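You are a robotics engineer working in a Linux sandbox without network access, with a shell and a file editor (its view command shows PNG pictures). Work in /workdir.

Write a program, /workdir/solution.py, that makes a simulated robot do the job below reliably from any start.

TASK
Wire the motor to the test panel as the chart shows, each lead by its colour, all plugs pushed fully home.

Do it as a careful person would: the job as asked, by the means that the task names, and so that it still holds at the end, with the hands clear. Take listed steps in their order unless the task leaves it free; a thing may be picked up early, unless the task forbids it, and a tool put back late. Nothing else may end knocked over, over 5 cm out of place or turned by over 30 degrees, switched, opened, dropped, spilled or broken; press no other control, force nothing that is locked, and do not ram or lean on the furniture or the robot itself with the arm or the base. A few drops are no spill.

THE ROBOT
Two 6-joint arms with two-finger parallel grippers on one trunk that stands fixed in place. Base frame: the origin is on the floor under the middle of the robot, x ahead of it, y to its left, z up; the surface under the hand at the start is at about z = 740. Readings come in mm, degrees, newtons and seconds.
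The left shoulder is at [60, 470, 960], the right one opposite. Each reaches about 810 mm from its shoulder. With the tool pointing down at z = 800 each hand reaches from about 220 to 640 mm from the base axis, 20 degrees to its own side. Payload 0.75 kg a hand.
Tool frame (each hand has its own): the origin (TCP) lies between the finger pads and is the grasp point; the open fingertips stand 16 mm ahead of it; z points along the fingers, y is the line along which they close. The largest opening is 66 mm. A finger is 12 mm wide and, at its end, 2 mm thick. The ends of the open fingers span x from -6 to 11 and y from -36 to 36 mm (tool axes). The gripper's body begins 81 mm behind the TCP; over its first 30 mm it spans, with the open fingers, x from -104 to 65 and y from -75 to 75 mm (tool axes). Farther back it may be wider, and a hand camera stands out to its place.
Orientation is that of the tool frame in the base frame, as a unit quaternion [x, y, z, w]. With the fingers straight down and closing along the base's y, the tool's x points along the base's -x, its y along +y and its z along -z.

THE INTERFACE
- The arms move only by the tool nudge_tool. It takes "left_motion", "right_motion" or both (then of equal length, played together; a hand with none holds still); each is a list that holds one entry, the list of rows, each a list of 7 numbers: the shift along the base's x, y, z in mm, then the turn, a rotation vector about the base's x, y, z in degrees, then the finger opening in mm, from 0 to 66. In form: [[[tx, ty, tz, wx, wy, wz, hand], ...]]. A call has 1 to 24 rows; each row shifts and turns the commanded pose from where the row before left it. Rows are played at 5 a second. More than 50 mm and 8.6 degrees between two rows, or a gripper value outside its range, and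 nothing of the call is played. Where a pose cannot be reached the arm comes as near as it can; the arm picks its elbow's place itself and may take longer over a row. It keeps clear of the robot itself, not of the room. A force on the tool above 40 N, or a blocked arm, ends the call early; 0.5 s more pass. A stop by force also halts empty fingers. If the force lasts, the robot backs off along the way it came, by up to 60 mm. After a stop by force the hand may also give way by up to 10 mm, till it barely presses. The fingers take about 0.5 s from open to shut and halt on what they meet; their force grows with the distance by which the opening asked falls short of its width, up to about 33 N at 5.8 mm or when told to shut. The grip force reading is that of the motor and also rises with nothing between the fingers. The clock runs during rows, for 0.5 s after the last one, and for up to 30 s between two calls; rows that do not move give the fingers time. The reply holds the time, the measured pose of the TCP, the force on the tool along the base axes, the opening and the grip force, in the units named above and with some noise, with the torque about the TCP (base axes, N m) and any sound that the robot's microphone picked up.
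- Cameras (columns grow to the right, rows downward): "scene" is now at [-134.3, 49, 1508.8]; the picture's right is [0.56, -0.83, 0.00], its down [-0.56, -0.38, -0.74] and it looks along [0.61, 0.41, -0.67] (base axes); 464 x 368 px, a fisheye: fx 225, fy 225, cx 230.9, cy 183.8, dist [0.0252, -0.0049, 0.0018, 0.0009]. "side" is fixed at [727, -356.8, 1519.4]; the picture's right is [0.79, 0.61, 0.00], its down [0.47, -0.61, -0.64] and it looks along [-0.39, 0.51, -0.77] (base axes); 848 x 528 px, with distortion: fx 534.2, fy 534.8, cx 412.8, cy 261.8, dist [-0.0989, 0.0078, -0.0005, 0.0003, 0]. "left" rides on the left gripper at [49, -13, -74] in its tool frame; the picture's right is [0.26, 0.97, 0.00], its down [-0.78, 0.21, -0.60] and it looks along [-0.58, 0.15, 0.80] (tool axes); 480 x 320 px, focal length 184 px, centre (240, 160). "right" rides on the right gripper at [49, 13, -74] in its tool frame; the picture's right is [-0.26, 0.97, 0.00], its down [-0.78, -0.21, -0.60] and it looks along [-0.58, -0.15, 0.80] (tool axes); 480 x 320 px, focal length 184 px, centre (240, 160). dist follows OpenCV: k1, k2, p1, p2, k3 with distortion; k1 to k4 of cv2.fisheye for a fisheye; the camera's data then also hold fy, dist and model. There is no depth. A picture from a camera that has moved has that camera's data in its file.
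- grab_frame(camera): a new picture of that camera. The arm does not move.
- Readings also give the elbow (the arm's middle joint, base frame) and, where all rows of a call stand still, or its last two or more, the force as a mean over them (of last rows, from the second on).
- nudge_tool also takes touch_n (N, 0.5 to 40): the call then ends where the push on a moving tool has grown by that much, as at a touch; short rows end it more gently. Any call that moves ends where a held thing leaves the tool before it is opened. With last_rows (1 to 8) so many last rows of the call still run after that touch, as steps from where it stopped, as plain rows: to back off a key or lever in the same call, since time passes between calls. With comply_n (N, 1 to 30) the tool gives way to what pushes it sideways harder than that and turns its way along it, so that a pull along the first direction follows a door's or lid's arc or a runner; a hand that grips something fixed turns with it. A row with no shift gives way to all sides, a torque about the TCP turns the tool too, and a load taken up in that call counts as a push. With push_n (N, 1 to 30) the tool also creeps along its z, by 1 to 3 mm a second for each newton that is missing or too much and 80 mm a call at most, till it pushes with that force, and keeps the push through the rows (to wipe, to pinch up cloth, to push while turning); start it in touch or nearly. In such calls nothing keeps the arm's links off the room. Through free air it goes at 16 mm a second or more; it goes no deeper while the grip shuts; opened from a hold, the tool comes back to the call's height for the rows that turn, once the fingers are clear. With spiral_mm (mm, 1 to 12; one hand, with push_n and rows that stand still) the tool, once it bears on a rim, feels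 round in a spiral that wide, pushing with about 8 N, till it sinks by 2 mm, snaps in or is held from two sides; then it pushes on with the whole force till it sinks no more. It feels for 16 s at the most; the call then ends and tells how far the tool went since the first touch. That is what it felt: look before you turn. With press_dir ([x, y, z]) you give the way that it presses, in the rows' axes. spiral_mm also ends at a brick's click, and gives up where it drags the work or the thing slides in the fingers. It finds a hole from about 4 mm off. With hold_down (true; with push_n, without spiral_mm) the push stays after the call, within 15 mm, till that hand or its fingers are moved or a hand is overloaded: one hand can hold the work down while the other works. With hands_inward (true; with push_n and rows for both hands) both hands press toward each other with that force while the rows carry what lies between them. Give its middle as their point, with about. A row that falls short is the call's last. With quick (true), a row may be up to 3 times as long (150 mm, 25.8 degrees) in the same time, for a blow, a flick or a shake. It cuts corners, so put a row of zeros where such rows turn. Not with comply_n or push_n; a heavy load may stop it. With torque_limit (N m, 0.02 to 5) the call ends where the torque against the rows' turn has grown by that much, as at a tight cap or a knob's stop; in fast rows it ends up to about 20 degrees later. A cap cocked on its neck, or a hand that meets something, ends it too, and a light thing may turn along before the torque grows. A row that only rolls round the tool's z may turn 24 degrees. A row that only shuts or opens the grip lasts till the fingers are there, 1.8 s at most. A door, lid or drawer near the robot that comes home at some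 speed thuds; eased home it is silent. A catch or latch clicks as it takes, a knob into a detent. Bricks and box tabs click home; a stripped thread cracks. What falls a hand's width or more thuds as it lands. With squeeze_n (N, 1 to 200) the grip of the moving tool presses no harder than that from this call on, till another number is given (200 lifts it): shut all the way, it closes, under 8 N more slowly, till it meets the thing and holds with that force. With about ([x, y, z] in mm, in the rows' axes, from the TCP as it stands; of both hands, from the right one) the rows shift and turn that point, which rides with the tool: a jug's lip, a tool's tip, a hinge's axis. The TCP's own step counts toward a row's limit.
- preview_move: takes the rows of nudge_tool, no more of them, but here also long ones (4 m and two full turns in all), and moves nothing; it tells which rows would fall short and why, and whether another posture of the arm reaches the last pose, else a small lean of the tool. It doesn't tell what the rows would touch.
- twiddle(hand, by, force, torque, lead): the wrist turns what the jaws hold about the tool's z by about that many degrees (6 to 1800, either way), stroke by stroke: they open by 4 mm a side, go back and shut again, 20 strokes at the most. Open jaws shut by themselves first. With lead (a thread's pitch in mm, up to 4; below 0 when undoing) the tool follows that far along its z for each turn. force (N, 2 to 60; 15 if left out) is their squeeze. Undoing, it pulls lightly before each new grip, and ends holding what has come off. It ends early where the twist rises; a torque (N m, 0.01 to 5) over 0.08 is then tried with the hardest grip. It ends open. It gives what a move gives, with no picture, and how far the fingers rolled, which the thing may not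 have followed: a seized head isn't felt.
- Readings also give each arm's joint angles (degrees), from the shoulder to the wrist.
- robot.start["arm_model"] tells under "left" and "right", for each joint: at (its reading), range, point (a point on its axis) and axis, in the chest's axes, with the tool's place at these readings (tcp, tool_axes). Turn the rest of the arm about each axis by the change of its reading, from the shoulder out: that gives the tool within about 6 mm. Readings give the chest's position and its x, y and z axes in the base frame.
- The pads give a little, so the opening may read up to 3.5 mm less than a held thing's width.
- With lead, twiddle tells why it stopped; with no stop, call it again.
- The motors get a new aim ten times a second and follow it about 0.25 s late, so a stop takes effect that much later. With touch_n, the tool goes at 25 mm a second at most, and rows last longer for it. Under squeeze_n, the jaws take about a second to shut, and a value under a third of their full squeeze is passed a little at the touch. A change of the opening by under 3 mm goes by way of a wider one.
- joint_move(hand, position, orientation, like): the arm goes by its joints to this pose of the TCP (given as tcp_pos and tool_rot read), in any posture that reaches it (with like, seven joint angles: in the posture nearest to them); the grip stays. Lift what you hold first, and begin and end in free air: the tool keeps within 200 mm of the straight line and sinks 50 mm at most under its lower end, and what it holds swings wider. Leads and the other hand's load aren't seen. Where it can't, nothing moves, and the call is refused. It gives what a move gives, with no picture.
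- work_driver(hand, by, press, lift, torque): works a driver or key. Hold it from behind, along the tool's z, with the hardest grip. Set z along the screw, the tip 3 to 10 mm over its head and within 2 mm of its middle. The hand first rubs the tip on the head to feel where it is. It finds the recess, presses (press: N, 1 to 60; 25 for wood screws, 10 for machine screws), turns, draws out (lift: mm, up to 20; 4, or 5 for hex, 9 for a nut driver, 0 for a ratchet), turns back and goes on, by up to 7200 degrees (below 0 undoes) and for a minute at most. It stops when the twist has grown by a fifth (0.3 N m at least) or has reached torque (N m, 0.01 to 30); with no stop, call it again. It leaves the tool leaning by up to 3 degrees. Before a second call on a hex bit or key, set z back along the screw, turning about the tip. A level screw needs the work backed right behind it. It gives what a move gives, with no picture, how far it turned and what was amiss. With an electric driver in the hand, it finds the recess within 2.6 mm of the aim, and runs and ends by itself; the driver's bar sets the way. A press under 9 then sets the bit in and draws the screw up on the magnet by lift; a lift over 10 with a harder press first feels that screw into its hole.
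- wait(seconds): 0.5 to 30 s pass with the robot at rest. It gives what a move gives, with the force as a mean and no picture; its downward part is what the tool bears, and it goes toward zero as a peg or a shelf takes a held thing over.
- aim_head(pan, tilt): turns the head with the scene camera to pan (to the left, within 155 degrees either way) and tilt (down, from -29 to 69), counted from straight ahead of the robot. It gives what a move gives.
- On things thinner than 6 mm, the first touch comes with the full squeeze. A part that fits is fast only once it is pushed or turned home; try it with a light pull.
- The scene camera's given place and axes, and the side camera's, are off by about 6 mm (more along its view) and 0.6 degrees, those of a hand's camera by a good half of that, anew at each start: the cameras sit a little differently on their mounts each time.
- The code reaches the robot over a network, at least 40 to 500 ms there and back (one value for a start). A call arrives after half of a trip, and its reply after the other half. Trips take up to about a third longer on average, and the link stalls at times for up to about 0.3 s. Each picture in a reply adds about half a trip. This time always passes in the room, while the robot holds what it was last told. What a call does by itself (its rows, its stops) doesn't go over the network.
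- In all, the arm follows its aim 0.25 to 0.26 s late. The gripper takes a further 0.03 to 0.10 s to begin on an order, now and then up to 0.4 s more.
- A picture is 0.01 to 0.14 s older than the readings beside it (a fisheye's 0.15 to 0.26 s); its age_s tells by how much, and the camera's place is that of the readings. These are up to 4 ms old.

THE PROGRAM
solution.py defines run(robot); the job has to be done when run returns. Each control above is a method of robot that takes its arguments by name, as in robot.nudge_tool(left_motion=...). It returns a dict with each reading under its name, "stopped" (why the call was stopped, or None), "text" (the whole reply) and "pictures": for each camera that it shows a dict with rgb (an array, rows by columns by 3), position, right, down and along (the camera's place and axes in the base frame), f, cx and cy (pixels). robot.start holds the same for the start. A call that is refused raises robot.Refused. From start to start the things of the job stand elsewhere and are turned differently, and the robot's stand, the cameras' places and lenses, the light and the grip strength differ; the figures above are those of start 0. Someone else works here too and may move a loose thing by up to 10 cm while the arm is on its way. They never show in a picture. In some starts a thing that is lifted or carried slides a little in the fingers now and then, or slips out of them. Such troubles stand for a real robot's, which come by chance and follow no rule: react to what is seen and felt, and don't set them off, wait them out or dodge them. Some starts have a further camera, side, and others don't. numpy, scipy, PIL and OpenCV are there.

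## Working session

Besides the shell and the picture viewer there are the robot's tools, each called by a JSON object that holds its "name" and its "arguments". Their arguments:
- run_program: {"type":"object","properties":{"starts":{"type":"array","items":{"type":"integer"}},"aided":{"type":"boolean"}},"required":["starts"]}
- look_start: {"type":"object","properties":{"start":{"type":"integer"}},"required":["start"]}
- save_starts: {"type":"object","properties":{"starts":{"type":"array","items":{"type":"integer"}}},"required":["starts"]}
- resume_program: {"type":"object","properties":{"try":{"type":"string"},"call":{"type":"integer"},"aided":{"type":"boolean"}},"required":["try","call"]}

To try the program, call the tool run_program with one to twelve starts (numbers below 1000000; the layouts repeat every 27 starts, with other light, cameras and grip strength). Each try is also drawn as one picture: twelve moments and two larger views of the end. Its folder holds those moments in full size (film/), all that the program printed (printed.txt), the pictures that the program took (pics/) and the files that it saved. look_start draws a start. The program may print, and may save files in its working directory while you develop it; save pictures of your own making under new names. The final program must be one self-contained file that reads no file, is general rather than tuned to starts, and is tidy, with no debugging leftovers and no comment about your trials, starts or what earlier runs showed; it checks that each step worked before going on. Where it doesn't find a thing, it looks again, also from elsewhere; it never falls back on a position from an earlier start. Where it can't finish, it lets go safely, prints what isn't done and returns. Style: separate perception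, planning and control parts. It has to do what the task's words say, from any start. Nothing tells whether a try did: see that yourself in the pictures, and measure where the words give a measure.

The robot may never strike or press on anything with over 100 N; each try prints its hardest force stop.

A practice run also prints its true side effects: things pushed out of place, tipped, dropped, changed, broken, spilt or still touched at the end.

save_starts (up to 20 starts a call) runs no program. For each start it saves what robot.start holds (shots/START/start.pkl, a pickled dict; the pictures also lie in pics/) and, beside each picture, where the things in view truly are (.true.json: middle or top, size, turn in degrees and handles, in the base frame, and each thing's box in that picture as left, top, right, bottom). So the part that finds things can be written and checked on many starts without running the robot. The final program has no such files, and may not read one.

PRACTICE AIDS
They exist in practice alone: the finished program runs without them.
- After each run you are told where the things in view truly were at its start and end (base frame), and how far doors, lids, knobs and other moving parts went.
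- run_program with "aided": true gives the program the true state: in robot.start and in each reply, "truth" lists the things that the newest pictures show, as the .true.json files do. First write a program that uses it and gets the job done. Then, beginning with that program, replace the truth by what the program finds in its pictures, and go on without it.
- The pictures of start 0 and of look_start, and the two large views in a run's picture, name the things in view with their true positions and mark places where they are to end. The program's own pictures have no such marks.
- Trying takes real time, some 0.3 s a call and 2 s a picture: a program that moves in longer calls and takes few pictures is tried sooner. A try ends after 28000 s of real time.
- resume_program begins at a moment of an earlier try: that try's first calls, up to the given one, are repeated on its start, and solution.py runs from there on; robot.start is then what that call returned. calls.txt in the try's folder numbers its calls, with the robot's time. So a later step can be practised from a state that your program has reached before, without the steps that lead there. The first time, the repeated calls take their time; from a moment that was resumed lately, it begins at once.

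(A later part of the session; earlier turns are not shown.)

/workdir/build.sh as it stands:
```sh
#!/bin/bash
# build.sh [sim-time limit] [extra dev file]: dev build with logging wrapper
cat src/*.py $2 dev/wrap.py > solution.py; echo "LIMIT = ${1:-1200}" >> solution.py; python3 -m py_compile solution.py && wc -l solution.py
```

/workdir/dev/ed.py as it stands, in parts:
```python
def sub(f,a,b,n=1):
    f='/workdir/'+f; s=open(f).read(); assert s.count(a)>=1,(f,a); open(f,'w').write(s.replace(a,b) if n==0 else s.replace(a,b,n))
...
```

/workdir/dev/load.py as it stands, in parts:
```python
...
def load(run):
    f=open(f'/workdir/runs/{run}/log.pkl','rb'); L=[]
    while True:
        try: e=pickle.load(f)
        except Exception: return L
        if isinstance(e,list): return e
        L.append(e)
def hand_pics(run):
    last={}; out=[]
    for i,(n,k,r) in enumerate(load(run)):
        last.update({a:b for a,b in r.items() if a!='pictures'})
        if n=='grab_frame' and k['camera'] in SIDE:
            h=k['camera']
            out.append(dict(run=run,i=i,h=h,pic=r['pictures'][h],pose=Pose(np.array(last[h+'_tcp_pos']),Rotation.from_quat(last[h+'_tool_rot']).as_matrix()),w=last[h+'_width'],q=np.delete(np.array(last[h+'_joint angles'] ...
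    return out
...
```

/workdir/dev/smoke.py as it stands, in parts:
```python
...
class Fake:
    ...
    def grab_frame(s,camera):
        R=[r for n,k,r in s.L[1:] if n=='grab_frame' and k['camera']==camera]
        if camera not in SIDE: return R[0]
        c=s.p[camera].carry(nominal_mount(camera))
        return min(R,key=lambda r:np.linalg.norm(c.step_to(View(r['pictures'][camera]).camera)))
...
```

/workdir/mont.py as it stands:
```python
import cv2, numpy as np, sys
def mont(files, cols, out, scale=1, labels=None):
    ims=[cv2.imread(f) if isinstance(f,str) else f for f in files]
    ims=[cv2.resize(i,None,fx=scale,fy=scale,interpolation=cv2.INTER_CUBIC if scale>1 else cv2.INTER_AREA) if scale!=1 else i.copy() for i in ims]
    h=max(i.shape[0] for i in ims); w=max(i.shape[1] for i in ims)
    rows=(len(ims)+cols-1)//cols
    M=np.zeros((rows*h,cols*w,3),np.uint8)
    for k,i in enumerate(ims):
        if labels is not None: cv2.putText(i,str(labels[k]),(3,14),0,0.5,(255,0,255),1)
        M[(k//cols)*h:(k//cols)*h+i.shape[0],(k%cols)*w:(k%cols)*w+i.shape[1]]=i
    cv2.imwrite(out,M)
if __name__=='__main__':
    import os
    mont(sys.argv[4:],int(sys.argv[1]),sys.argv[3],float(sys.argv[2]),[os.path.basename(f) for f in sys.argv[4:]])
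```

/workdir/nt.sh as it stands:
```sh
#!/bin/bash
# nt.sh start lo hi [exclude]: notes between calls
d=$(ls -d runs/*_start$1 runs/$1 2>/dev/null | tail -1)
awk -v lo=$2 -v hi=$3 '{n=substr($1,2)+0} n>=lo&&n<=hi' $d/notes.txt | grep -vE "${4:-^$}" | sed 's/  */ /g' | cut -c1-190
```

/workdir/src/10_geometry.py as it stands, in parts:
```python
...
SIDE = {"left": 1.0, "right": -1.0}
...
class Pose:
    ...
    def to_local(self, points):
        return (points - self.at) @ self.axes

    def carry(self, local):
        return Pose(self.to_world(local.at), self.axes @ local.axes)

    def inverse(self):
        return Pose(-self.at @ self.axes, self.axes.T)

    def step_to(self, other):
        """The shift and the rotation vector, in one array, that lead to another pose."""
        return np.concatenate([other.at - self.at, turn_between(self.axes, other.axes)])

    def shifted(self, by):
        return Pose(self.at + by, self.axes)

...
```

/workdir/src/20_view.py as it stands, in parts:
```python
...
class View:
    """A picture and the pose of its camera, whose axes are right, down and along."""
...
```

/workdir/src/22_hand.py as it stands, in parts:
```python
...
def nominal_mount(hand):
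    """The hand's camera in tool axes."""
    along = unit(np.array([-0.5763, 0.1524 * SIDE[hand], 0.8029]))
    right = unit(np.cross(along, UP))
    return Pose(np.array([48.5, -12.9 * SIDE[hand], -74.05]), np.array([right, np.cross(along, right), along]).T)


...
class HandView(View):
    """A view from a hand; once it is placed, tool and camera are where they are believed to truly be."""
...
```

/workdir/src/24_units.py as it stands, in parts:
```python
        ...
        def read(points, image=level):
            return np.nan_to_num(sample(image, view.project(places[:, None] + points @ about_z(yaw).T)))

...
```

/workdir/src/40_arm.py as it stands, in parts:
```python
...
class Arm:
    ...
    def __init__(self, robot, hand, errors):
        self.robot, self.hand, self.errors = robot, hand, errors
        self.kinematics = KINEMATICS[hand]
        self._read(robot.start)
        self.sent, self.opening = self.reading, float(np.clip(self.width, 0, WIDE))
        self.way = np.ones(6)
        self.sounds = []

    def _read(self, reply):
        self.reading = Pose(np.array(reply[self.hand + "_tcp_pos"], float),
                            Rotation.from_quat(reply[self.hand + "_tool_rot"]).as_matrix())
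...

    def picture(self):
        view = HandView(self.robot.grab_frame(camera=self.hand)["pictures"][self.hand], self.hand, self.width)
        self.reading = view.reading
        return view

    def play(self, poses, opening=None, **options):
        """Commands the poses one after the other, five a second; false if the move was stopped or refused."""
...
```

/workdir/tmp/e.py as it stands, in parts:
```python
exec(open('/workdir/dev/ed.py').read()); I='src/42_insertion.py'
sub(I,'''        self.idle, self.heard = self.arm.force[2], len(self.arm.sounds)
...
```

```bash
cd /workdir && cat src/24_units.py; cat > dev/t80.py <<'E'
exec(open('/workdir/dev/load.py').read())
run=sys.argv[1]
for p in hand_pics(run)[::6]:
    v=HandView(p['pic'],p['h'],p['w'])
    m=p['pose'].inverse().carry(v.camera)
    print(p['i'],p['h'],p['pose'].step_to(v.reading), nominal_mount(p['h']).step_to(m))
E
python3 dev/t80.py 025_start270017 | head -40; ./nt.sh 025_start270017 0 2000 | head -150
```

```text
# ======================================================================================
# Perception: the panel and the motor
# ======================================================================================

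def search_unit(view, thing):
    """Finds a unit in a wide view by its pale deck, dark front and coloured part: (score, pose)."""
    red, green, blue = np.log(view.rgb + 8).transpose(2, 0, 1)
    level = np.log(view.grey + 8)
    if thing.name == "panel":
        tint, mark = soft_step((red + green) / 2 - blue, 0.7, 0.5), grid([58, 82], [-30, 0, 30], [0])
    else:
        tint, mark = soft_step(red - green, 0.5, 0.4), grid([52, 70], [-15, 0, 15], [40])
    half = thing.length / 2
    front, rear, high, low = (grid([DECK_FRONT + x], np.linspace(8 - half, half - 8, 12), [z])
                              for x, z in ((9, 0), (thing.depth - 12, 0), (0, -10), (0, -24)))
    inner, outer = (grid([-12, 12], [step - half, half - step], [0]) for step in (7, -7))

    def score(places, yaw):
        def read(points, image=level):
            return np.nan_to_num(sample(image, view.project(places[:, None] + points @ about_z(yaw).T)))

        def contrast(pale, dark, least):
            return soft_step(read(pale) - read(dark), least, 2 * least).mean(axis=1)
        return (contrast(front, high, 0.7) + contrast(rear, high, 0.7) + contrast(front, low, 0.7)
                + contrast(inner, outer, 0.2) + 2 * read(mark, tint).mean(axis=1)) / 6

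    def best(places, yaws):
        scores = np.array([score(places, yaw) for yaw in yaws])
        i, j = np.unravel_index(scores.argmax(), scores.shape)
        return scores[i, j], places[j], yaws[i]

    places = grid(np.arange(300, 800, 8), np.arange(-600, 600, 8), [DECK_Z])
    near_tint = cv2.dilate(tint, np.ones((15, 15), np.uint8))
    places = places[sample(near_tint, view.project(places + mark.mean(axis=0))) > 0.5]
    if not len(places):
        return 0.0, None
    _, place, yaw = best(places, np.arange(-42, 43, 3 if thing.name == "panel" else 6))
    found, place, yaw = best(place + grid(np.arange(-8, 9, 2), np.arange(-10, 11, 2), [0]), yaw + np.arange(-5, 5.1, 0.5))
    return found, Pose(place, about_z(yaw))


def unit_edges(thing, eye, free):
    """The outlines of a unit that can show from an eye point: the deck's, and the rings of the free sockets."""
    (front, right, floor), (rear, left, _) = thing.deck
    spacing = 5.5 * min(1, box_distance(thing.pose.to_local(eye), thing.deck) / 220)
    edges = (straight_edge((front, left, 0), (front, right, 0), (1, 0, 0), spacing)
             + straight_edge((rear, left, 0), (rear, right, 0), (-1, 0, 0), 12)
             + straight_edge((front, left, 0), (rear, left, 0), (0, -1, 0), spacing)
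             + straight_edge((front, right, 0), (rear, right, 0), (0, 1, 0), spacing))
    if thing.name == "panel" and thing.pose.to_local(eye)[0] < front - 25:
        edges += straight_edge((front, left, floor), (front, right, floor), (-1, 0, 0), 12)
    rings = [round_edge(np.array([0.0, y, RING_HEIGHT]), RING_RADIUS, 20) for name, y in thing.sockets.items() if name in free]
    return sum(rings, edges).placed(thing.pose), len(edges.points)


def ring_candidates(view, thing):
    """Places on the deck's level, near the row of sockets, that look like a dark ring on a pale face."""
    xs, ys = np.arange(-45.0, 46), np.arange(-thing.length / 2 - 25, thing.length / 2 + 26)
    places = thing.pose.to_world(grid(xs, ys, [RING_HEIGHT])).reshape(len(xs), len(ys), 3)
    flat = sample(view.masked(np.log(view.rgb[..., 0] + 20)), view.project(places))
    radius = np.hypot(*np.mgrid[-11:12, -11:12])
    dark, pale = (radius > 3.5) & (radius < 5.8), (radius > 7.5) & (radius < 10.5)
    seen = cv2.filter2D(np.isfinite(flat).astype(np.float32), -1, dark / dark.sum()) > 0.99
    flat = np.nan_to_num(flat, nan=5.0)
    inside, outside = (cv2.filter2D(flat, -1, part / part.sum()) for part in (dark, pale))
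    uneven = cv2.filter2D(flat ** 2, -1, dark / dark.sum()) - inside ** 2
    score = seen * (outside - inside) / (np.sqrt(np.maximum(uneven, 0)) + 0.15)
    rows, columns = np.nonzero((score >= cv2.dilate(score, np.ones((13, 13)))) & (score > 0.7))
    return places[rows, columns][np.argsort(-score[rows, columns])[:6]]


@dataclass
class UnitFit:
    camera: Pose              # where the camera truly is, if the unit stands where it is thought to
    spread: np.ndarray
    rings: dict               # socket: how much of its ring shows, from 0 to 1
    support: float            # the number of edge points that agree
    in_view: int              # and of those that might
    good = False  # dev

    def agrees(self, share):
        return self.support > max(36, share * self.in_view) and max(self.rings.values(), default=1) > 0.35

    @property
    def absent(self):
        return self.support < 0.38 * self.in_view or max(self.rings.values(), default=1) < 0.18


def fit_unit(view, thing, free, spread):
    """Lines the model of a unit up with a hand's view of it; None where too little of it is in view."""
    edges, straight = unit_edges(thing, view.camera.at, free)
    image, names = view.masked(view.rgb[..., 0]), [name for name in thing.sockets if name in free]
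    in_view = np.isfinite(sample(image, view.project(edges.points))).sum()
    if in_view < 36:
        return None
    starts = [np.zeros(3)]
    for place, name in itertools.product(ring_candidates(view, thing), names):
        by = thing.socket(name) - place
        if by @ np.linalg.solve(spread[:3, :3], by) < 36 and min(np.linalg.norm(by - old) for old in starts) > 2:
            starts.append(by)

    def merit(fit):
        strayed = view.camera.step_to(fit[0])
        return fit[1].sum() + fit[1][straight:].sum() - strayed @ np.linalg.solve(spread, strayed) / 2

    schedules = (12, 8, 5, 3, 2, 1.5, 1.5), (5, 5, 5, 3, 3, 2, 1.5, 1.5), (2.5, 2, 2, 1.5, 1.5)
    camera, agreement, left = max((align_camera(view, image, edges, view.camera, spread, reaches, view.camera.shifted(by))
                                   for by in starts for reaches in schedules), key=merit)
    shown = np.isfinite(sample(image, view.project(edges.points, camera)))
    rings = {name: agrees.mean() for name, agrees, seen
             in zip(names, agreement[straight:].reshape(-1, 20), shown[straight:].reshape(-1, 20)) if seen.mean() > 0.7}
    return UnitFit(camera, left, rings, agreement.sum(), shown.sum())


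class Calibration:
    """A Kalman filter over where the units stand and over the errors of both hands."""

    SLOTS = {"panel": slice(0, 3), "motor": slice(3, 6), "left": slice(6, 18), "right": slice(18, 30)}
    PLAY = np.array([0.15, 0.15, 0.18, 0.4, 0.3, 0.4])        # of each joint, anew in each view
    # Ever wider tries of a fit: a factor on the play, how far the unit may have moved, and the share of it that must agree.
    TRIES = {"panel": ((1, 0, 0.4), (10, 0, 0.55)), "motor": ((1, 0.5, 0.48), (10, 0.5, 0.57), (1, 10, 0.57))}

    def __init__(self):
        self.errors = {hand: HandErrors(hand) for hand in SIDE}
        self.covariance = np.diag(np.concatenate([np.ones(6), HandErrors.SPREAD, HandErrors.SPREAD]) ** 2)

    def doubt(self, thing, shift, twist):
        slot = self.SLOTS[thing.name]
        self.covariance[slot, slot] += np.diag(np.square([shift, shift, twist]))

    def observe(self, view, thing, free):
        """Fits a unit in a view; a good fit improves the filter and places the view exactly."""
        errors = self.errors[view.hand]
        view.place(errors)
        by_error = np.array([view.camera.step_to(errors.true_pose(view.reading, nudge).carry(errors.mount(nudge))) * 10
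                             for nudge in np.eye(12) / 10]).T
        effect = np.zeros((6, len(self.covariance)))
        effect[:, self.SLOTS[view.hand]] = by_error
        effect[:, self.SLOTS[thing.name]] = -np.array(
            [*np.eye(6)[:2], [*np.radians(np.cross(UP, view.camera.at - thing.pose.at)), *UP]]).T
        noise = by_error[:, :6] * self.PLAY ** 2 @ by_error[:, :6].T + np.diag(np.square([0.5, 0.5, 0.5, 0.1, 0.1, 0.1]))
        before, fits = self.covariance.copy(), []
        for wider, shift, share in self.TRIES[thing.name]:
            self.doubt(thing, shift, shift / 2)
            spread = effect @ self.covariance @ effect.T + wider * noise
            fits.append(fit_unit(view, thing, free, spread))
            if fits[-1] and '_L' in globals() and _L.n < 32: note('   cal', view.hand, thing.name, wider, fits[-1].agrees(share), '%.0f/%d' % (fits[-1].support, fits[-1].in_view), view.camera.step_to(fits[-1].camera), errors.values)  # dev
            if fits[-1] and fits[-1].agrees(share):
                self._update(view, thing, fits[-1], effect, spread)
                return fits[-1]
        self.covariance = before
        return fits[0]

    def _update(self, view, thing, fit, effect, spread):
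        errors, gain = self.errors[view.hand], self.covariance @ effect.T @ np.linalg.inv(spread)
        change = gain @ view.camera.step_to(fit.camera)
        self.covariance -= gain @ (spread - fit.spread) @ gain.T
        errors.values += change[self.SLOTS[view.hand]]
        relative = thing.pose.inverse().carry(fit.camera)
        x, y, yaw = change[self.SLOTS[thing.name]]
        thing.pose = Pose(thing.pose.at + [x, y, 0], about_z(yaw) @ thing.pose.axes)
        view.camera, view.mount = thing.pose.carry(relative), errors.mount()
        view.tool = view.camera.carry(view.mount.inverse())
        fit.good = True  # dev
6 right [-0.01  0.83  0.46 -0.07 -0.03  0.08] [-0.11  0.88 -0.41  0.09 -0.01 -0.07]
19 left [ 4.37 -0.99 -3.18 -0.01 -0.12 -0.05] [-2.86  0.92  4.6  -0.09 -0.1   0.02]
32 left [ 1.01 -0.07 -5.22 -0.02 -0.04 -0.01] [-3.04  0.75  4.29 -0.04 -0.   -0.02]
60 left [ 3.19 -1.56 -4.71  0.    0.1   0.01] [-3.2   0.9   4.87  0.07 -0.08  0.01]
[4 6s] scene panel 0.88290095 [574. 94. 783.]
[4 6s] scene motor 0.83750296 [ 550. -278. 783.]
[14 20s] mount [-2.8 -2.7 1.2 -0.1 -0.2 0.1]
[14 20s] cal right motor 1 True 87/136 [ 14. -14.2 2.3 3. 1.5 -7.6] [0. 0. 0. 0. 0. 0. 0. 0. 0. 0. 0. 0.]
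[14 20s] cal right motor 1 True 92/122 [ 2. -3.8 -0.7 1.3 0.7 -0.6] [-2. -0. -0.1 3.8 0.2 3.6 0.2 -0.3 0.2 -0.1 0. 0. ]
[14 20s] cal right panel 1 False 18/38 [ 3.2 -4. 0. 0.6 -0.3 -0.7] [-2. -0. 0. 5. 0.4 4.7 0.2 -0.4 0.7 -0.1 0.1 0. ]
[14 20s] cal right panel 10 False 23/39 [ 1.7 -7.3 -1. 1.1 -0.4 -0.4] [-2. -0. 0. 5. 0.4 4.7 0.2 -0.4 0.7 -0.1 0.1 0. ]
[14 20s] cal right motor 1 True 115/155 [-0.2 0.1 0.4 0.3 0.2 -0.1] [-2. -0. 0. 5. 0.4 4.7 0.2 -0.4 0.7 -0.1 0.1 0. ]
[14 20s] cal right motor 1 True 86/123 [ 0.6 -1.2 -1.9 -0.3 0.1 -0.2] [-1.9 -0. 0.1 5.1 0.4 5. 0.2 -0.4 1.2 -0.1 0.1 0. ]
[14 20s] cal right panel 1 True 104/128 [16.4 -7.4 1.1 0.2 0.3 -0.1] [-2. 0. 0.1 5. 0.3 5. 0.2 -0.4 1.3 -0.2 0.1 0. ]
[14 20s] cal right motor 1 True 55/73 [-1.9 1.9 -0.4 0.5 0.4 0.4] [-2.5 0. 0.1 5.2 0.3 5.1 0.4 -0.4 1.6 -0.1 0.2 0. ]
[14 20s] cal right panel 1 True 160/278 [-0.4 0.7 1. 0.4 0.2 -0.1] [-2.5 0.1 -0. 5.3 0.4 5. 0.3 -0.4 1.6 -0.1 0.1 0. ]
[25 38s] mount [ 8.6 -3.4 -3.7 -0.3 -0.1 0.1]
[25 38s] cal left panel 1 True 93/118 [ 4.8 -1.4 5.8 0.7 0.8 -3.4] [0. 0. 0. 0. 0. 0. 0. 0. 0. 0. 0. 0.]
[25 38s] cal left panel 1 True 115/167 [-3.4 0. -0.6 0.2 0.3 -0.2] [ 0.4 -0.2 -0.3 -0.6 1.6 -2.1 0.2 -0.1 1.1 -0. 0.1 0. ]
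[25 38s] cal left panel 1 True 160/234 [-1.7 -0.6 -1.3 0.2 0.3 -0.1] [ 0.5 -0.2 -0.1 -0.7 1.4 -2.3 0.1 -0.2 1.7 -0. 0.1 0. ]
[25 38s] cal left panel 1 True 201/256 [ 0.8 0.1 -0.8 0. -0.5 -0. ] [ 0.5 -0.1 0. -0.6 1.3 -2.4 0.1 -0.3 2. -0.1 0.1 0. ]
[25 38s] cal left panel 1 True 156/214 [0.9 0.5 1. 0.1 0.1 0.1] [ 0.4 -0.1 0. -0.8 1.2 -2.6 0.1 -0.5 1.9 0. 0.1 0. ]
[25 38s] cal left motor 1 True 107/149 [ 1.1 -1.5 -0.1 -0.1 -0.1 0.1] [ 0.4 -0.1 0.1 -0.8 1.2 -2.7 0.1 -0.7 2. 0.1 0.1 0. ]
[25 38s] red [465.4 238.6 746. ] hd 60 dip -0 sc 0.59 bu 0.00 room 20 20 true [469. 240. 746.] tilt 90 err [-1.1 3. 0. ]
[25 38s] red [424. 258.1 746. ] hd 60 dip -0 sc 0.50 bu 0.00 room 20 20 true [429. 259. 746.] tilt 90 err [-2.5 3.4 0. ]
[25 38s] yellow [310.6 192.2 746. ] hd 96 dip -0 sc 0.62 bu 0.00 room 20 20 true [313. 191. 746.] tilt 90 err [-3. 6.1 0. ]
[25 38s] yellow [354.6 190.3 746. ] hd 96 dip -0 sc 0.59 bu 0.00 room 20 20 true [357. 192. 746.] tilt 90 err [-2.9 3.3 0. ]
[25 38s] blue [323.4 -25.4 746. ] hd 120 dip -0 sc 0.48 bu 0.00 room 20 20 true [328. -23. 746.] tilt 90 err [-7.1 1.9 0. ]
[25 38s] blue [365.7 -9.4 746. ] hd 120 dip -0 sc 0.45 bu 0.00 room 20 20 true [367. -3. 746.] tilt 90 err [-3.8 -2.1 0. ]
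[25 38s] green [ 460.9 -277.5 746. ] hd -108 dip -0 sc 0.52 bu 0.00 room 20 20 true [ 460. -279. 746.] tilt 90 err [-0.7 -3.3 0. ]
[25 38s] green [ 418.5 -266.2 746. ] hd -108 dip -0 sc 0.52 bu 0.00 room 20 20 true [ 417. -270. 746.] tilt 89 err [-0.1 -1. 0. ]
[25 38s] black [ 366.6 -379.5 746. ] hd -96 dip -0 sc 0.63 bu 0.00 room 20 20 true [ 368. -381. 746.] tilt 90 err [-1.9 -3.5 0. ]
[25 38s] black [ 324.7 -370.1 746. ] hd -96 dip -0 sc 0.61 bu 0.00 room 20 20 true [ 324. -378. 746.] tilt 90 err [0.2 2.9 0. ]
[27 41s] cal left panel 1 True 197/296 [ 0.8 0.4 1.3 -0. -0.1 0. ] [ 0.4 -0.1 0.1 -0.8 1.2 -2.6 0.2 -0.9 2.1 0.1 0.1 0. ]
[27 41s] fit panel True 197/296 [ 0.9 0.3 1.1 -0. -0.2 0. ] [0.8 0.8 0.8 0.7 0.7]
[27 41s] red [464.9 237.3 746. ] hd 65 dip -0 sc 0.73 bu 0.00 room 20 20 true [469. 240. 746.] tilt 90 err [-2. 1.9 0. ]
[27 41s] red [424.8 255.5 746. ] hd 65 dip -0 sc 0.70 bu 0.00 room 20 20 true [429. 259. 746.] tilt 90 err [-2.1 1. 0. ]
[27 41s] PICK red SUPPLY LIVE ('left', 'body', 50, 0, 0, (6, 6)) 5.5 [424.8 255.5 746. ]
[29 47s] arrive [-3.4 3.7 0.2 0.2 2.1 0.8]
[30 47s] cal left panel 1 True 79/114 [ 0.7 -0.1 0.8 0. 0.1 0.1] [ 0.3 -0.1 0. -0.8 1.3 -2.6 0.2 -0.8 2.3 0.1 0.1 0. ]
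[30 47s] fit panel True 79/114 [0.3 0.1 0.5 0. 0. 0.1] [0.5 0.7]
[30 47s] red [424.9 256.3 746. ] hd 66 dip -0 sc 0.72 bu 0.00 room 20 20 true [429. 259. 746.] tilt 90 err [-2. 1.9 0. ]
[30 47s] pick ('body', 50, 0, 0, (6, 6)) 5.5 moved 0.8 twist 1.1
[31 49s] arrive [-0.5 0.6 -0. 0.3 0.3 0.3]
[32 49s] fit panel True 78/102 [ 0. 0.4 0.5 -0.1 0.3 0. ] [0.7 0.7]
[32 49s] red [425. 256.6 746. ] hd 66 dip -0 sc 0.76 bu 0.00 room 20 8 true [429. 259. 746.] tilt 90 err [-1.9 2.1 0. ]
[32 49s] pick ('body', 50, 0, 0, (6, 1)) 5.5 moved 2.4 twist 0.3
[33 50s] trim was [ 2.1 -2.2 0. ] now [ 1.5 -0.6 -4.6] False
[34 52s] trim was [ 1.5 -0.6 -4.6] now [-0.3 -0.2 -2.2] True
[35 53s] feel 7.0 of 22.2: behind -0.5 [-6. 6.5 3.4]
[36 54s] feel 14.0 of 22.2: behind -0.2 [-5.3 5.5 3.7]
[37 55s] feel 21.2 of 22.2: behind 6.0 [-10.7 8.7 15.2]
[37 55s] down [-0.4 0.9 -7. ] F [-10.7 8.7 15.2]
[39 57s] shut 10.5 F [ 3.7 -4.9 -0.2] middle [-0.6 -3.6 19.3]
[41 58s] hold w 10.5 tip [29. 0.7 36.6] slant 49.7->50.4 along 0.7 across -5.9 sc 0.72 true [433. 258. 776.] tilt 88 err [-0.8 2. -0.1]
[41 58s] insert SUPPLY LIVE 169.69600483121286
[43 66s] arrive [ 0.3 -0.8 -5.5 0.9 1. 1.4]
[44 68s] arrive [-0.5 0.4 -0.7 0.1 -0. 0.1]
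[45 68s] fit panel True 136/211 [-3.8 0.1 -5.3 -0.1 0.4 -0.1] [0.8 0.8]
[45 68s] hold w 10.5 tip [30.3 0.3 35.3] slant 50.4->52.9 along 0.1 across -1.9 sc 0.59 true [559. 126. 817.] tilt 3 err [-0.3 1.7 -0.8]
[45 68s] miss [ 1.4 -0.6 4.3] tilt 2.6
[46 71s] arrive [ 0.3 0.2 -0.3 0.2 0. -0.1]
[47 71s] fit panel True 115/173 [-4. 0.6 -5.7 -0.1 0.4 -0.1] [0.7 0.9]
[47 71s] hold w 10.5 tip [29. 0.3 36.6] slant 52.9->48.5 along -0.2 across 1.9 sc 0.59 true [565. 126. 823.] tilt 5 err [-1. 1.6 -0.7]
[47 71s] miss [-7.1 -2.1 10.4] tilt 4.3
[48 74s] arrive [ 0.4 -0.3 0.6 0.1 -0.1 0.2]
[49 74s] fit panel True 139/191 [-3.2 -0.5 -5.4 -0.1 0.2 -0. ] [0.9 0.8 0.8]
[49 74s] hold w 10.5 tip [29. 0.3 36.7] slant 48.5->48.5 along 0.1 across 0.0 sc 0.64 true [566. 125. 825.] tilt 1 err [-0.9 1.5 -1.6]
[49 74s] miss [-6.5 0.3 11.4] tilt 0.1
[50 76s] arrive [ 0.1 0.4 -0.3 0.1 -0. 0.2]
[51 76s] fit panel True 140/197 [-3.4 -0.2 -5.2 -0.1 0.3 -0. ] [0.8 0.8 0.8]
[51 76s] hold w 10.5 tip [28.5 0.4 37.4] slant 48.5->47.3 along 0.1 across 0.8 sc 0.62 true [565. 127. 824.] tilt 1 err [-0.7 1.6 -1.8]
[51 76s] miss [-6.2 -2. 10.2] tilt 1.3
[51 76s] put down (array([458.4, 135. , 746. ]), np.float64(13.18811673571973))
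[53 84s] arrive [-1.7 0.6 3.1 1. 2.4 0.7]
[54 85s] feel 7.0 of 18.4: behind 1.0 [-4.3 6.1 3.6]
[55 86s] feel 14.0 of 18.4: behind 3.7 [-4.9 5.8 7.2]
[56 87s] feel 17.4 of 18.4: behind 6.8 [-7.1 7.4 10.7]
[58 89s] FAILED red SUPPLY LIVE
[60 92s] fit panel True 118/161 [-0.7 1.6 -0.3 0.2 0.1 0.1] [0.7 0.8]
[62 95s] fit panel True 112/152 [-1.8 1.2 -1.3 0.4 0.2 0.1] [0.7 0.8]
[64 99s] fit panel True 121/176 [-1.5 -0.3 -0.4 -0.1 0.3 -0.2] [0.8 0.7]
[66 101s] fit motor True 99/122 [-1. 0. -1.7 -0.1 0.4 -0. ] [0.9 0.9 0.9]
[70 115s] fit motor True 78/102 [-0.8 3.1 -0. 0.2 0. 0.5] [0.7 0.7]
```

```bash
cd /workdir && cat > dev/t81.py <<'E'
exec(open('/workdir/dev/load.py').read())
import os
def rep(r,h):
    pose=Pose(np.array(r[h+'_tcp_pos']),Rotation.from_quat(r[h+'_tool_rot']).as_matrix())
    v=View(r['pictures'][h]); return nominal_mount(h).step_to(pose.inverse().carry(v.camera)), v.focal, v.centre
for d in sorted(glob.glob('/workdir/shots/*/start.pkl'),key=lambda s:int(s.split('/')[-2])):
    r=pickle.load(open(d,'rb'))
    print(d.split('/')[-2],*[x for h in SIDE for x in rep(r,h)])
for d in sorted(glob.glob('/workdir/runs/02[2-5]*/log.pkl')):
    f=open(d,'rb'); e=pickle.load(f); r=(e[0] if isinstance(e,list) else e)[2]
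    print(d.split('/')[-2],*[x for h in SIDE for x in rep(r,h)])
E
python3 dev/t81.py
```

```text
0 [ 0.02 -0.15 -0.35 -0.11 -0.01 -0.06] 184.0 [239.5 159.5] [ 0.32  0.5  -0.27 -0.    0.04 -0.02] 184.0 [239.5 159.5]
1 [ 0.27 -0.05 -0.14  0.06 -0.04 -0.12] 184.0 [239.5 159.5] [-0.    0.25 -0.4   0.04  0.08 -0.06] 184.0 [239.5 159.5]
2 [ 0.07  0.25 -0.59  0.1   0.02 -0.04] 184.0 [239.5 159.5] [ 0.45 -0.05 -0.59  0.17  0.   -0.03] 184.0 [239.5 159.5]
3 [-0.23  0.15 -0.3  -0.04  0.08  0.02] 184.0 [239.5 159.5] [-0.23 -0.25 -0.24 -0.03  0.06  0.08] 184.0 [239.5 159.5]
4 [-0.23  0.05 -0.4   0.03  0.05  0.06] 184.0 [239.5 159.5] [ 0.15 -0.45 -0.59  0.05  0.02  0.09] 184.0 [239.5 159.5]
5 [ 0.1   0.3  -0.52  0.03 -0.   -0.01] 184.0 [239.5 159.5] [-0.28 -0.1  -0.37  0.1  -0.07  0.06] 184.0 [239.5 159.5]
6 [-0.08  0.3  -0.52 -0.07 -0.03 -0.07] 184.0 [239.5 159.5] [-0.23 -0.3  -0.52 -0.1   0.01  0.02] 184.0 [239.5 159.5]
7 [-0.    0.04 -0.3   0.06 -0.03  0.06] 184.0 [239.5 159.5] [-0.18 -0.24 -0.3   0.12 -0.16  0.1 ] 184.0 [239.5 159.5]
8 [-0.03  0.05 -0.25  0.01  0.06 -0.12] 184.0 [239.5 159.5] [ 0.19 -0.35 -0.14  0.    0.04 -0.04] 184.0 [239.5 159.5]
9 [-0.08 -0.15 -0.29 -0.11  0.12 -0.03] 184.0 [239.5 159.5] [ 0.05  0.35 -0.5  -0.02 -0.06  0.05] 184.0 [239.5 159.5]
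10 [ 0.37 -0.   -0.32  0.02 -0.03 -0.04] 184.0 [239.5 159.5] [-0.55 -0.15 -0.44  0.1  -0.05  0.  ] 184.0 [239.5 159.5]
11 [ 0.07 -0.1  -0.57 -0.1  -0.08  0.1 ] 184.0 [239.5 159.5] [ 0.27  0.1  -0.82 -0.   -0.06  0.15] 184.0 [239.5 159.5]
12 [ 0.37 -0.05 -0.39  0.03 -0.   -0.09] 184.0 [239.5 159.5] [-0.38  0.45 -0.5   0.07  0.08  0.05] 184.0 [239.5 159.5]
13 [ 0.17  0.05 -0.29 -0.   -0.05 -0.05] 184.0 [239.5 159.5] [ 0.22  0.05 -0.49  0.05  0.06  0.07] 184.0 [239.5 159.5]
14 [-0.28 -0.11 -0.12 -0.05 -0.01 -0.12] 184.0 [239.5 159.5] [ 0.17  0.35 -0.54  0.03 -0.03  0.  ] 184.0 [239.5 159.5]
15 [-0.23  0.25 -0.4   0.01 -0.04 -0.11] 184.0 [239.5 159.5] [ 0.15 -0.24 -0.29  0.07 -0.06 -0.11] 184.0 [239.5 159.5]
16 [ 0.02 -0.15 -0.5  -0.09  0.   -0.12] 184.0 [239.5 159.5] [ 0.05  0.1  -0.47 -0.01  0.01 -0.08] 184.0 [239.5 159.5]
17 [ 0.1   0.1  -0.52 -0.04 -0.01  0.06] 184.0 [239.5 159.5] [ 0.22  0.65 -0.24  0.06 -0.05  0.11] 184.0 [239.5 159.5]
18 [-0.08  0.   -0.62  0.03  0.02  0.02] 184.0 [239.5 159.5] [-0.28 -0.15 -0.54  0.07 -0.03  0.05] 184.0 [239.5 159.5]
19 [-0.33 -0.1  -0.43  0.03  0.12 -0.11] 184.0 [239.5 159.5] [ 0.42  0.2  -0.26  0.09 -0.02 -0.  ] 184.0 [239.5 159.5]
20 [-2.94  0.6   3.79 -0.16  0.03 -0.04] 184.0 [239.5 159.5] [ 0.72  0.45  0.01 -0.04 -0.08  0.07] 184.0 [239.5 159.5]
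21 [-0.18  0.15 -0.29 -0.02 -0.07 -0.01] 184.0 [239.5 159.5] [ 0.27 -0.15 -0.24  0.07 -0.14  0.08] 184.0 [239.5 159.5]
22 [-0.11 -0.06 -0.1  -0.08  0.01  0.01] 184.0 [239.5 159.5] [ 0.6   0.15 -0.59 -0.07 -0.09 -0.04] 184.0 [239.5 159.5]
23 [ 0.14 -0.05 -0.5  -0.05  0.   -0.2 ] 184.0 [239.5 159.5] [ 0.79 -0.14  0.21  0.   -0.06 -0.04] 184.0 [239.5 159.5]
24 [ 1.04 -0.31  0.23 -0.11 -0.13 -0.04] 184.0 [239.5 159.5] [ 0.37  0.55 -0.4  -0.08  0.01 -0.05] 184.0 [239.5 159.5]
25 [ 0.1  -0.15 -0.6  -0.02  0.02  0.  ] 184.0 [239.5 159.5] [-0.08 -0.29 -0.12 -0.   -0.03  0.03] 184.0 [239.5 159.5]
26 [ 0.02 -0.2  -0.62 -0.08  0.01  0.01] 184.0 [239.5 159.5] [-0.38  0.41 -0.27 -0.07  0.02  0.03] 184.0 [239.5 159.5]
022_start2724 [ 0.22  0.1  -0.27  0.01  0.02 -0.14] 184.0 [239.5 159.5] [-0.38 -0.25 -0.59  0.11  0.1  -0.01] 184.0 [239.5 159.5]
022_start8109 [ 0.05  0.04 -0.29 -0.02 -0.07 -0.11] 184.0 [239.5 159.5] [ 0.27  0.01  0.18  0.   -0.03  0.  ] 184.0 [239.5 159.5]
022_start8110 [-0.23 -0.1  -0.33  0.03 -0.06 -0.06] 184.0 [239.5 159.5] [ 0.07  0.1  -0.37 -0.04 -0.04  0.08] 184.0 [239.5 159.5]
022_start8111 [-0.03  0.15 -0.5   0.04 -0.03 -0.04] 184.0 [239.5 159.5] [-0.33  0.1  -0.53  0.05 -0.07 -0.01] 184.0 [239.5 159.5]
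022_start8112 [-1.04  0.13  1.5  -0.05 -0.06 -0.07] 184.0 [239.5 159.5] [ 0.12  0.15 -0.04  0.02 -0.05  0.04] 184.0 [239.5 159.5]
022_start8113 [-0.08  0.1  -0.77 -0.04  0.09 -0.1 ] 184.0 [239.5 159.5] [-0.03 -0.25 -0.19  0.14 -0.05  0.01] 184.0 [239.5 159.5]
022_start8114 [ 0.04  0.2  -0.32 -0.04  0.03  0.04] 184.0 [239.5 159.5] [-0.   -0.65 -0.34  0.09  0.03  0.11] 184.0 [239.5 159.5]
022_start8115 [ 0.07  0.05 -0.3  -0.03 -0.03 -0.  ] 184.0 [239.5 159.5] [-0.15 -0.4  -0.52 -0.03  0.08 -0.01] 184.0 [239.5 159.5]
022_start8116 [-0.    0.25 -0.39 -0.05  0.04  0.  ] 184.0 [239.5 159.5] [ 0.47  0.1  -0.47 -0.01  0.09  0.05] 184.0 [239.5 159.5]
022_start8117 [-0.23  0.1  -0.22 -0.09 -0.16 -0.04] 184.0 [239.5 159.5] [ 0.07 -0.3  -0.07  0.02 -0.27  0.04] 184.0 [239.5 159.5]
023_start8101 [ 0.23  0.05 -0.89 -0.07  0.04 -0.03] 184.0 [239.5 159.5] [-0.4  -0.1  -0.53 -0.08 -0.09 -0.02] 184.0 [239.5 159.5]
023_start8103 [ 0.12 -0.   -0.62 -0.03 -0.06 -0.02] 184.0 [239.5 159.5] [-0.2  -0.4  -0.47 -0.13 -0.14  0.09] 184.0 [239.5 159.5]
023_start8104 [ 0.17  0.05 -0.39 -0.03 -0.1  -0.01] 184.0 [239.5 159.5] [-0.    0.35 -0.25  0.07 -0.11  0.03] 184.0 [239.5 159.5]
023_start8106 [ 0.12 -0.15 -0.34 -0.05  0.05 -0.07] 184.0 [239.5 159.5] [-0.56  0.29 -0.28  0.1   0.05  0.03] 184.0 [239.5 159.5]
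023_start8111 [-0.03  0.15 -0.5   0.04 -0.03 -0.04] 184.0 [239.5 159.5] [-0.33  0.1  -0.53  0.05 -0.07 -0.01] 184.0 [239.5 159.5]
023_start8118 [ 0.1   0.19 -0.32  0.03  0.05 -0.11] 184.0 [239.5 159.5] [ 0.52 -0.15 -0.33  0.07  0.11 -0.05] 184.0 [239.5 159.5]
023_start8119 [-0.08  0.19  0.07  0.04 -0.03 -0.07] 184.0 [239.5 159.5] [-0.03  0.35 -0.15  0.15 -0.04  0.04] 184.0 [239.5 159.5]
023_start8120 [ 0.2   0.1  -0.52  0.06  0.02  0.02] 184.0 [239.5 159.5] [-0.33  0.1  -0.52 -0.01  0.09  0.09] 184.0 [239.5 159.5]
023_start8121 [ 0.12  0.3  -0.56  0.04  0.    0.01] 184.0 [239.5 159.5] [ 0.12 -0.5  -0.46  0.18 -0.12  0.01] 184.0 [239.5 159.5]
023_start8122 [-0.13  0.1  -0.27  0.1   0.04 -0.02] 184.0 [239.5 159.5] [ 0.4   0.   -0.36  0.18 -0.1   0.01] 184.0 [239.5 159.5]
023_start8123 [ 0.27 -0.05 -0.49 -0.04  0.09 -0.07] 184.0 [239.5 159.5] [-0.25 -0.24 -0.09 -0.02  0.07  0.04] 184.0 [239.5 159.5]
023_start8126 [ 0.17 -0.25 -0.6  -0.1   0.02 -0.08] 184.0 [239.5 159.5] [-0.3   0.2  -0.47 -0.08  0.08 -0.02] 184.0 [239.5 159.5]
025_start270017 [-3.22  0.85  4.05 -0.04  0.   -0.11] 184.0 [239.5 159.5] [ 0.7  -0.1  -0.26  0.02 -0.1  -0.06] 184.0 [239.5 159.5]
```

```bash
cd /workdir && cat > dev/t82.py <<'E'
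exec(open('/workdir/dev/load.py').read())
for run in sys.argv[1:]:
    L=load(run)
    print([k for n,a,r in L if n=='grab_frame' for k in r][:8])
    P=hand_pics(run)
    for h in SIDE:
        D=np.array([nominal_mount(h).step_to(p['pose'].inverse().carry(View(p['pic']).camera)) for p in P if p['h']==h])
        print(run,h,len(D),'median',np.median(D,0),'sd',D.std(0),'first5',np.median(D[:5],0)[:3], 'first', D[0][:3])
E
python3 dev/t82.py 025_start270017 022_start8112 023_start8101 023_start8103 023_start8120; grep -n "nominal_mount\|\.reading" src/*.py
```

```text
['stopped', 'text', 'taken', 'truth', 'pictures', 'wall', 'stopped', 'text']
025_start270017 left 17 median [-3.2   0.79  4.36 -0.04 -0.02 -0.02] sd [0.34 0.27 0.28 0.08 0.06 0.06] first5 [-3.3   0.63  4.31] first [-3.41  0.33  4.38]
025_start270017 right 6 median [ 0.28  0.11 -0.44 -0.01 -0.01 -0.04] sd [0.23 0.32 0.2  0.05 0.1  0.08] first5 [ 0.18  0.03 -0.46] first [-0.11  0.88 -0.41]
['stopped', 'text', 'taken', 'truth', 'pictures', 'wall', 'stopped', 'text']
022_start8112 left 50 median [-1.23  0.29  1.53 -0.03 -0.03 -0.03] sd [0.28 0.24 0.18 0.06 0.05 0.06] first5 [-1.2   0.35  1.46] first [-1.38 -0.56  1.66]
022_start8112 right 43 median [-0.04  0.12 -0.27  0.02 -0.05  0.03] sd [0.3  0.28 0.17 0.05 0.07 0.06] first5 [-0.13  0.2  -0.28] first [-0.31  0.69 -0.34]
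['stopped', 'text', 'taken', 'truth', 'pictures', 'wall', 'stopped', 'text']
023_start8101 left 63 median [ 0.16 -0.03 -0.35 -0.02 -0.01 -0.01] sd [0.4  0.38 0.27 0.09 0.08 0.12] first5 [ 0.18 -0.1  -0.3 ] first [-0.79 -0.94 -0.07]
023_start8101 right 32 median [-0.3  -0.03 -0.13  0.01 -0.05  0.04] sd [0.56 0.55 0.31 0.08 0.09 0.12] first5 [-0.37 -0.23 -0.1 ] first [-1.4   1.14 -0.37]
['stopped', 'text', 'taken', 'truth', 'pictures', 'wall', 'stopped', 'text']
023_start8103 left 47 median [ 0.11  0.04 -0.36 -0.03 -0.06  0.04] sd [0.41 0.29 0.34 0.07 0.1  0.08] first5 [ 0.03  0.13 -0.34] first [-0.79 -0.85 -0.31]
023_start8103 right 59 median [-0.11 -0.22 -0.11  0.02 -0.03  0.07] sd [0.56 0.42 0.28 0.11 0.09 0.1 ] first5 [-0.12 -0.38 -0.11] first [-0.7  -0.18 -0.61]
['stopped', 'text', 'taken', 'truth', 'pictures', 'wall', 'stopped', 'text']
023_start8120 left 33 median [ 0.22 -0.03 -0.33  0.01 -0.03  0.01] sd [0.45 0.26 0.39 0.07 0.07 0.08] first5 [-0.11 -0.16 -0.44] first [-0.67 -0.59 -0.42]
023_start8120 right 44 median [ 0.04  0.04 -0.2   0.03 -0.01  0.06] sd [0.47 0.34 0.31 0.08 0.06 0.09] first5 [-0.2   0.03 -0.07] first [-1.41  0.61 -0.57]
src/22_hand.py:21:def nominal_mount(hand):
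src/22_hand.py:35:    edges, prior, spread = sum(outlines[1:], outlines[0]), nominal_mount(views[0].hand), np.diag(np.repeat([3.5, 0.3], 3) ** 2)
src/22_hand.py:51:        self.kinematics, self.values, self.fitted_mount = KINEMATICS[hand], np.zeros(12), nominal_mount(hand)
src/22_hand.py:70:        self.mount = nominal_mount(hand)
src/22_hand.py:71:        self.tool = self.reading = self.camera.carry(self.mount.inverse())
src/22_hand.py:75:        self.tool, self.mount = errors.true_pose(self.reading), errors.mount()
src/24_units.py:137:        by_error = np.array([view.camera.step_to(errors.true_pose(view.reading, nudge).carry(errors.mount(nudge))) * 10
src/30_planning.py:112:    mount, inward = nominal_mount(hand), unit((KINEMATICS[hand].shoulder - target) * [1, 1, 0])
src/40_arm.py:24:        self.sent, self.opening = self.reading, float(np.clip(self.width, 0, WIDE))
src/40_arm.py:29:        self.reading = Pose(np.array(reply[self.hand + "_tcp_pos"], float),
src/40_arm.py:36:        return self.errors.true_pose(self.reading)
src/40_arm.py:49:        self.reading = view.reading
src/40_arm.py:55:        poses, rows = [self.errors.reading_of(pose) for pose in poses], []
src/40_arm.py:69:                self.sent = self.reading
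src/40_arm.py:100:        missed = self.errors.reading_of(goal).step_to(self.reading)
src/50_task.py:113:        note('mount', nominal_mount(hand).step_to(arm.errors.fitted_mount))  # dev
```

```bash
cd /workdir && cat dev/ed.py && python3 - <<'E'
exec(open('dev/ed.py').read())
sub(A,'''        self.sounds = []

''','''        self.sounds = []
        self.offsets = []         # of the TCP as read from where each picture's camera, if on its nominal mount, puts it

''')
sub(A,'''    def picture(self):
        view = HandView(self.robot.grab_frame(camera=self.hand)["pictures"][self.hand], self.hand, self.width)
        self.reading = view.reading
''','''    def picture(self):
        """A view from the hand; the place of its camera also gives the newest reading of the hand's pose."""
        view = HandView(self.robot.grab_frame(camera=self.hand)["pictures"][self.hand], self.hand, self.width)
        self.offsets.append(view.reading.to_local(self.reading.at))
        self.reading = view.reading = view.reading.shifted(view.reading.axes @ np.median(self.offsets, axis=0))
''')
E
./build.sh 3000; python3 dev/smoke.py 012_start1 150 | tail -3
```

```text
def sub(f,a,b,n=1):
    f='/workdir/'+f; s=open(f).read(); assert s.count(a)>=1,(f,a); open(f,'w').write(s.replace(a,b) if n==0 else s.replace(a,b,n))
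def cut(f,a,b,new):
    f='/workdir/'+f; s=open(f).read(); i=s.index(a); j=s.index(b,i) if b else len(s); open(f,'w').write(s[:i]+new+s[j:])
G,V,ED,H,U,P,B,PL,A,T=['src/'+n+'.py' for n in '10_geometry 20_view 21_edges 22_hand 24_units 26_plugs 28_bench 30_planning 40_arm 50_task'.split()]
2154 solution.py
Not done: no yellow plug is in AMMETER OUT; no black plug is in SUPPLY NEUTRAL; no yellow plug is in LAMP IN; no blue plug is in LAMP OUT; no black plug is in ROTOR OUT; no green plug is in ROTOR IN; no green plug is in FIELD OUT; no blue plug is in FIELD IN.
PRESS SUPPL@96 REGRIP @103 PRESS AMMET@122 REGRIP @130 wall 23 cpu 24
```

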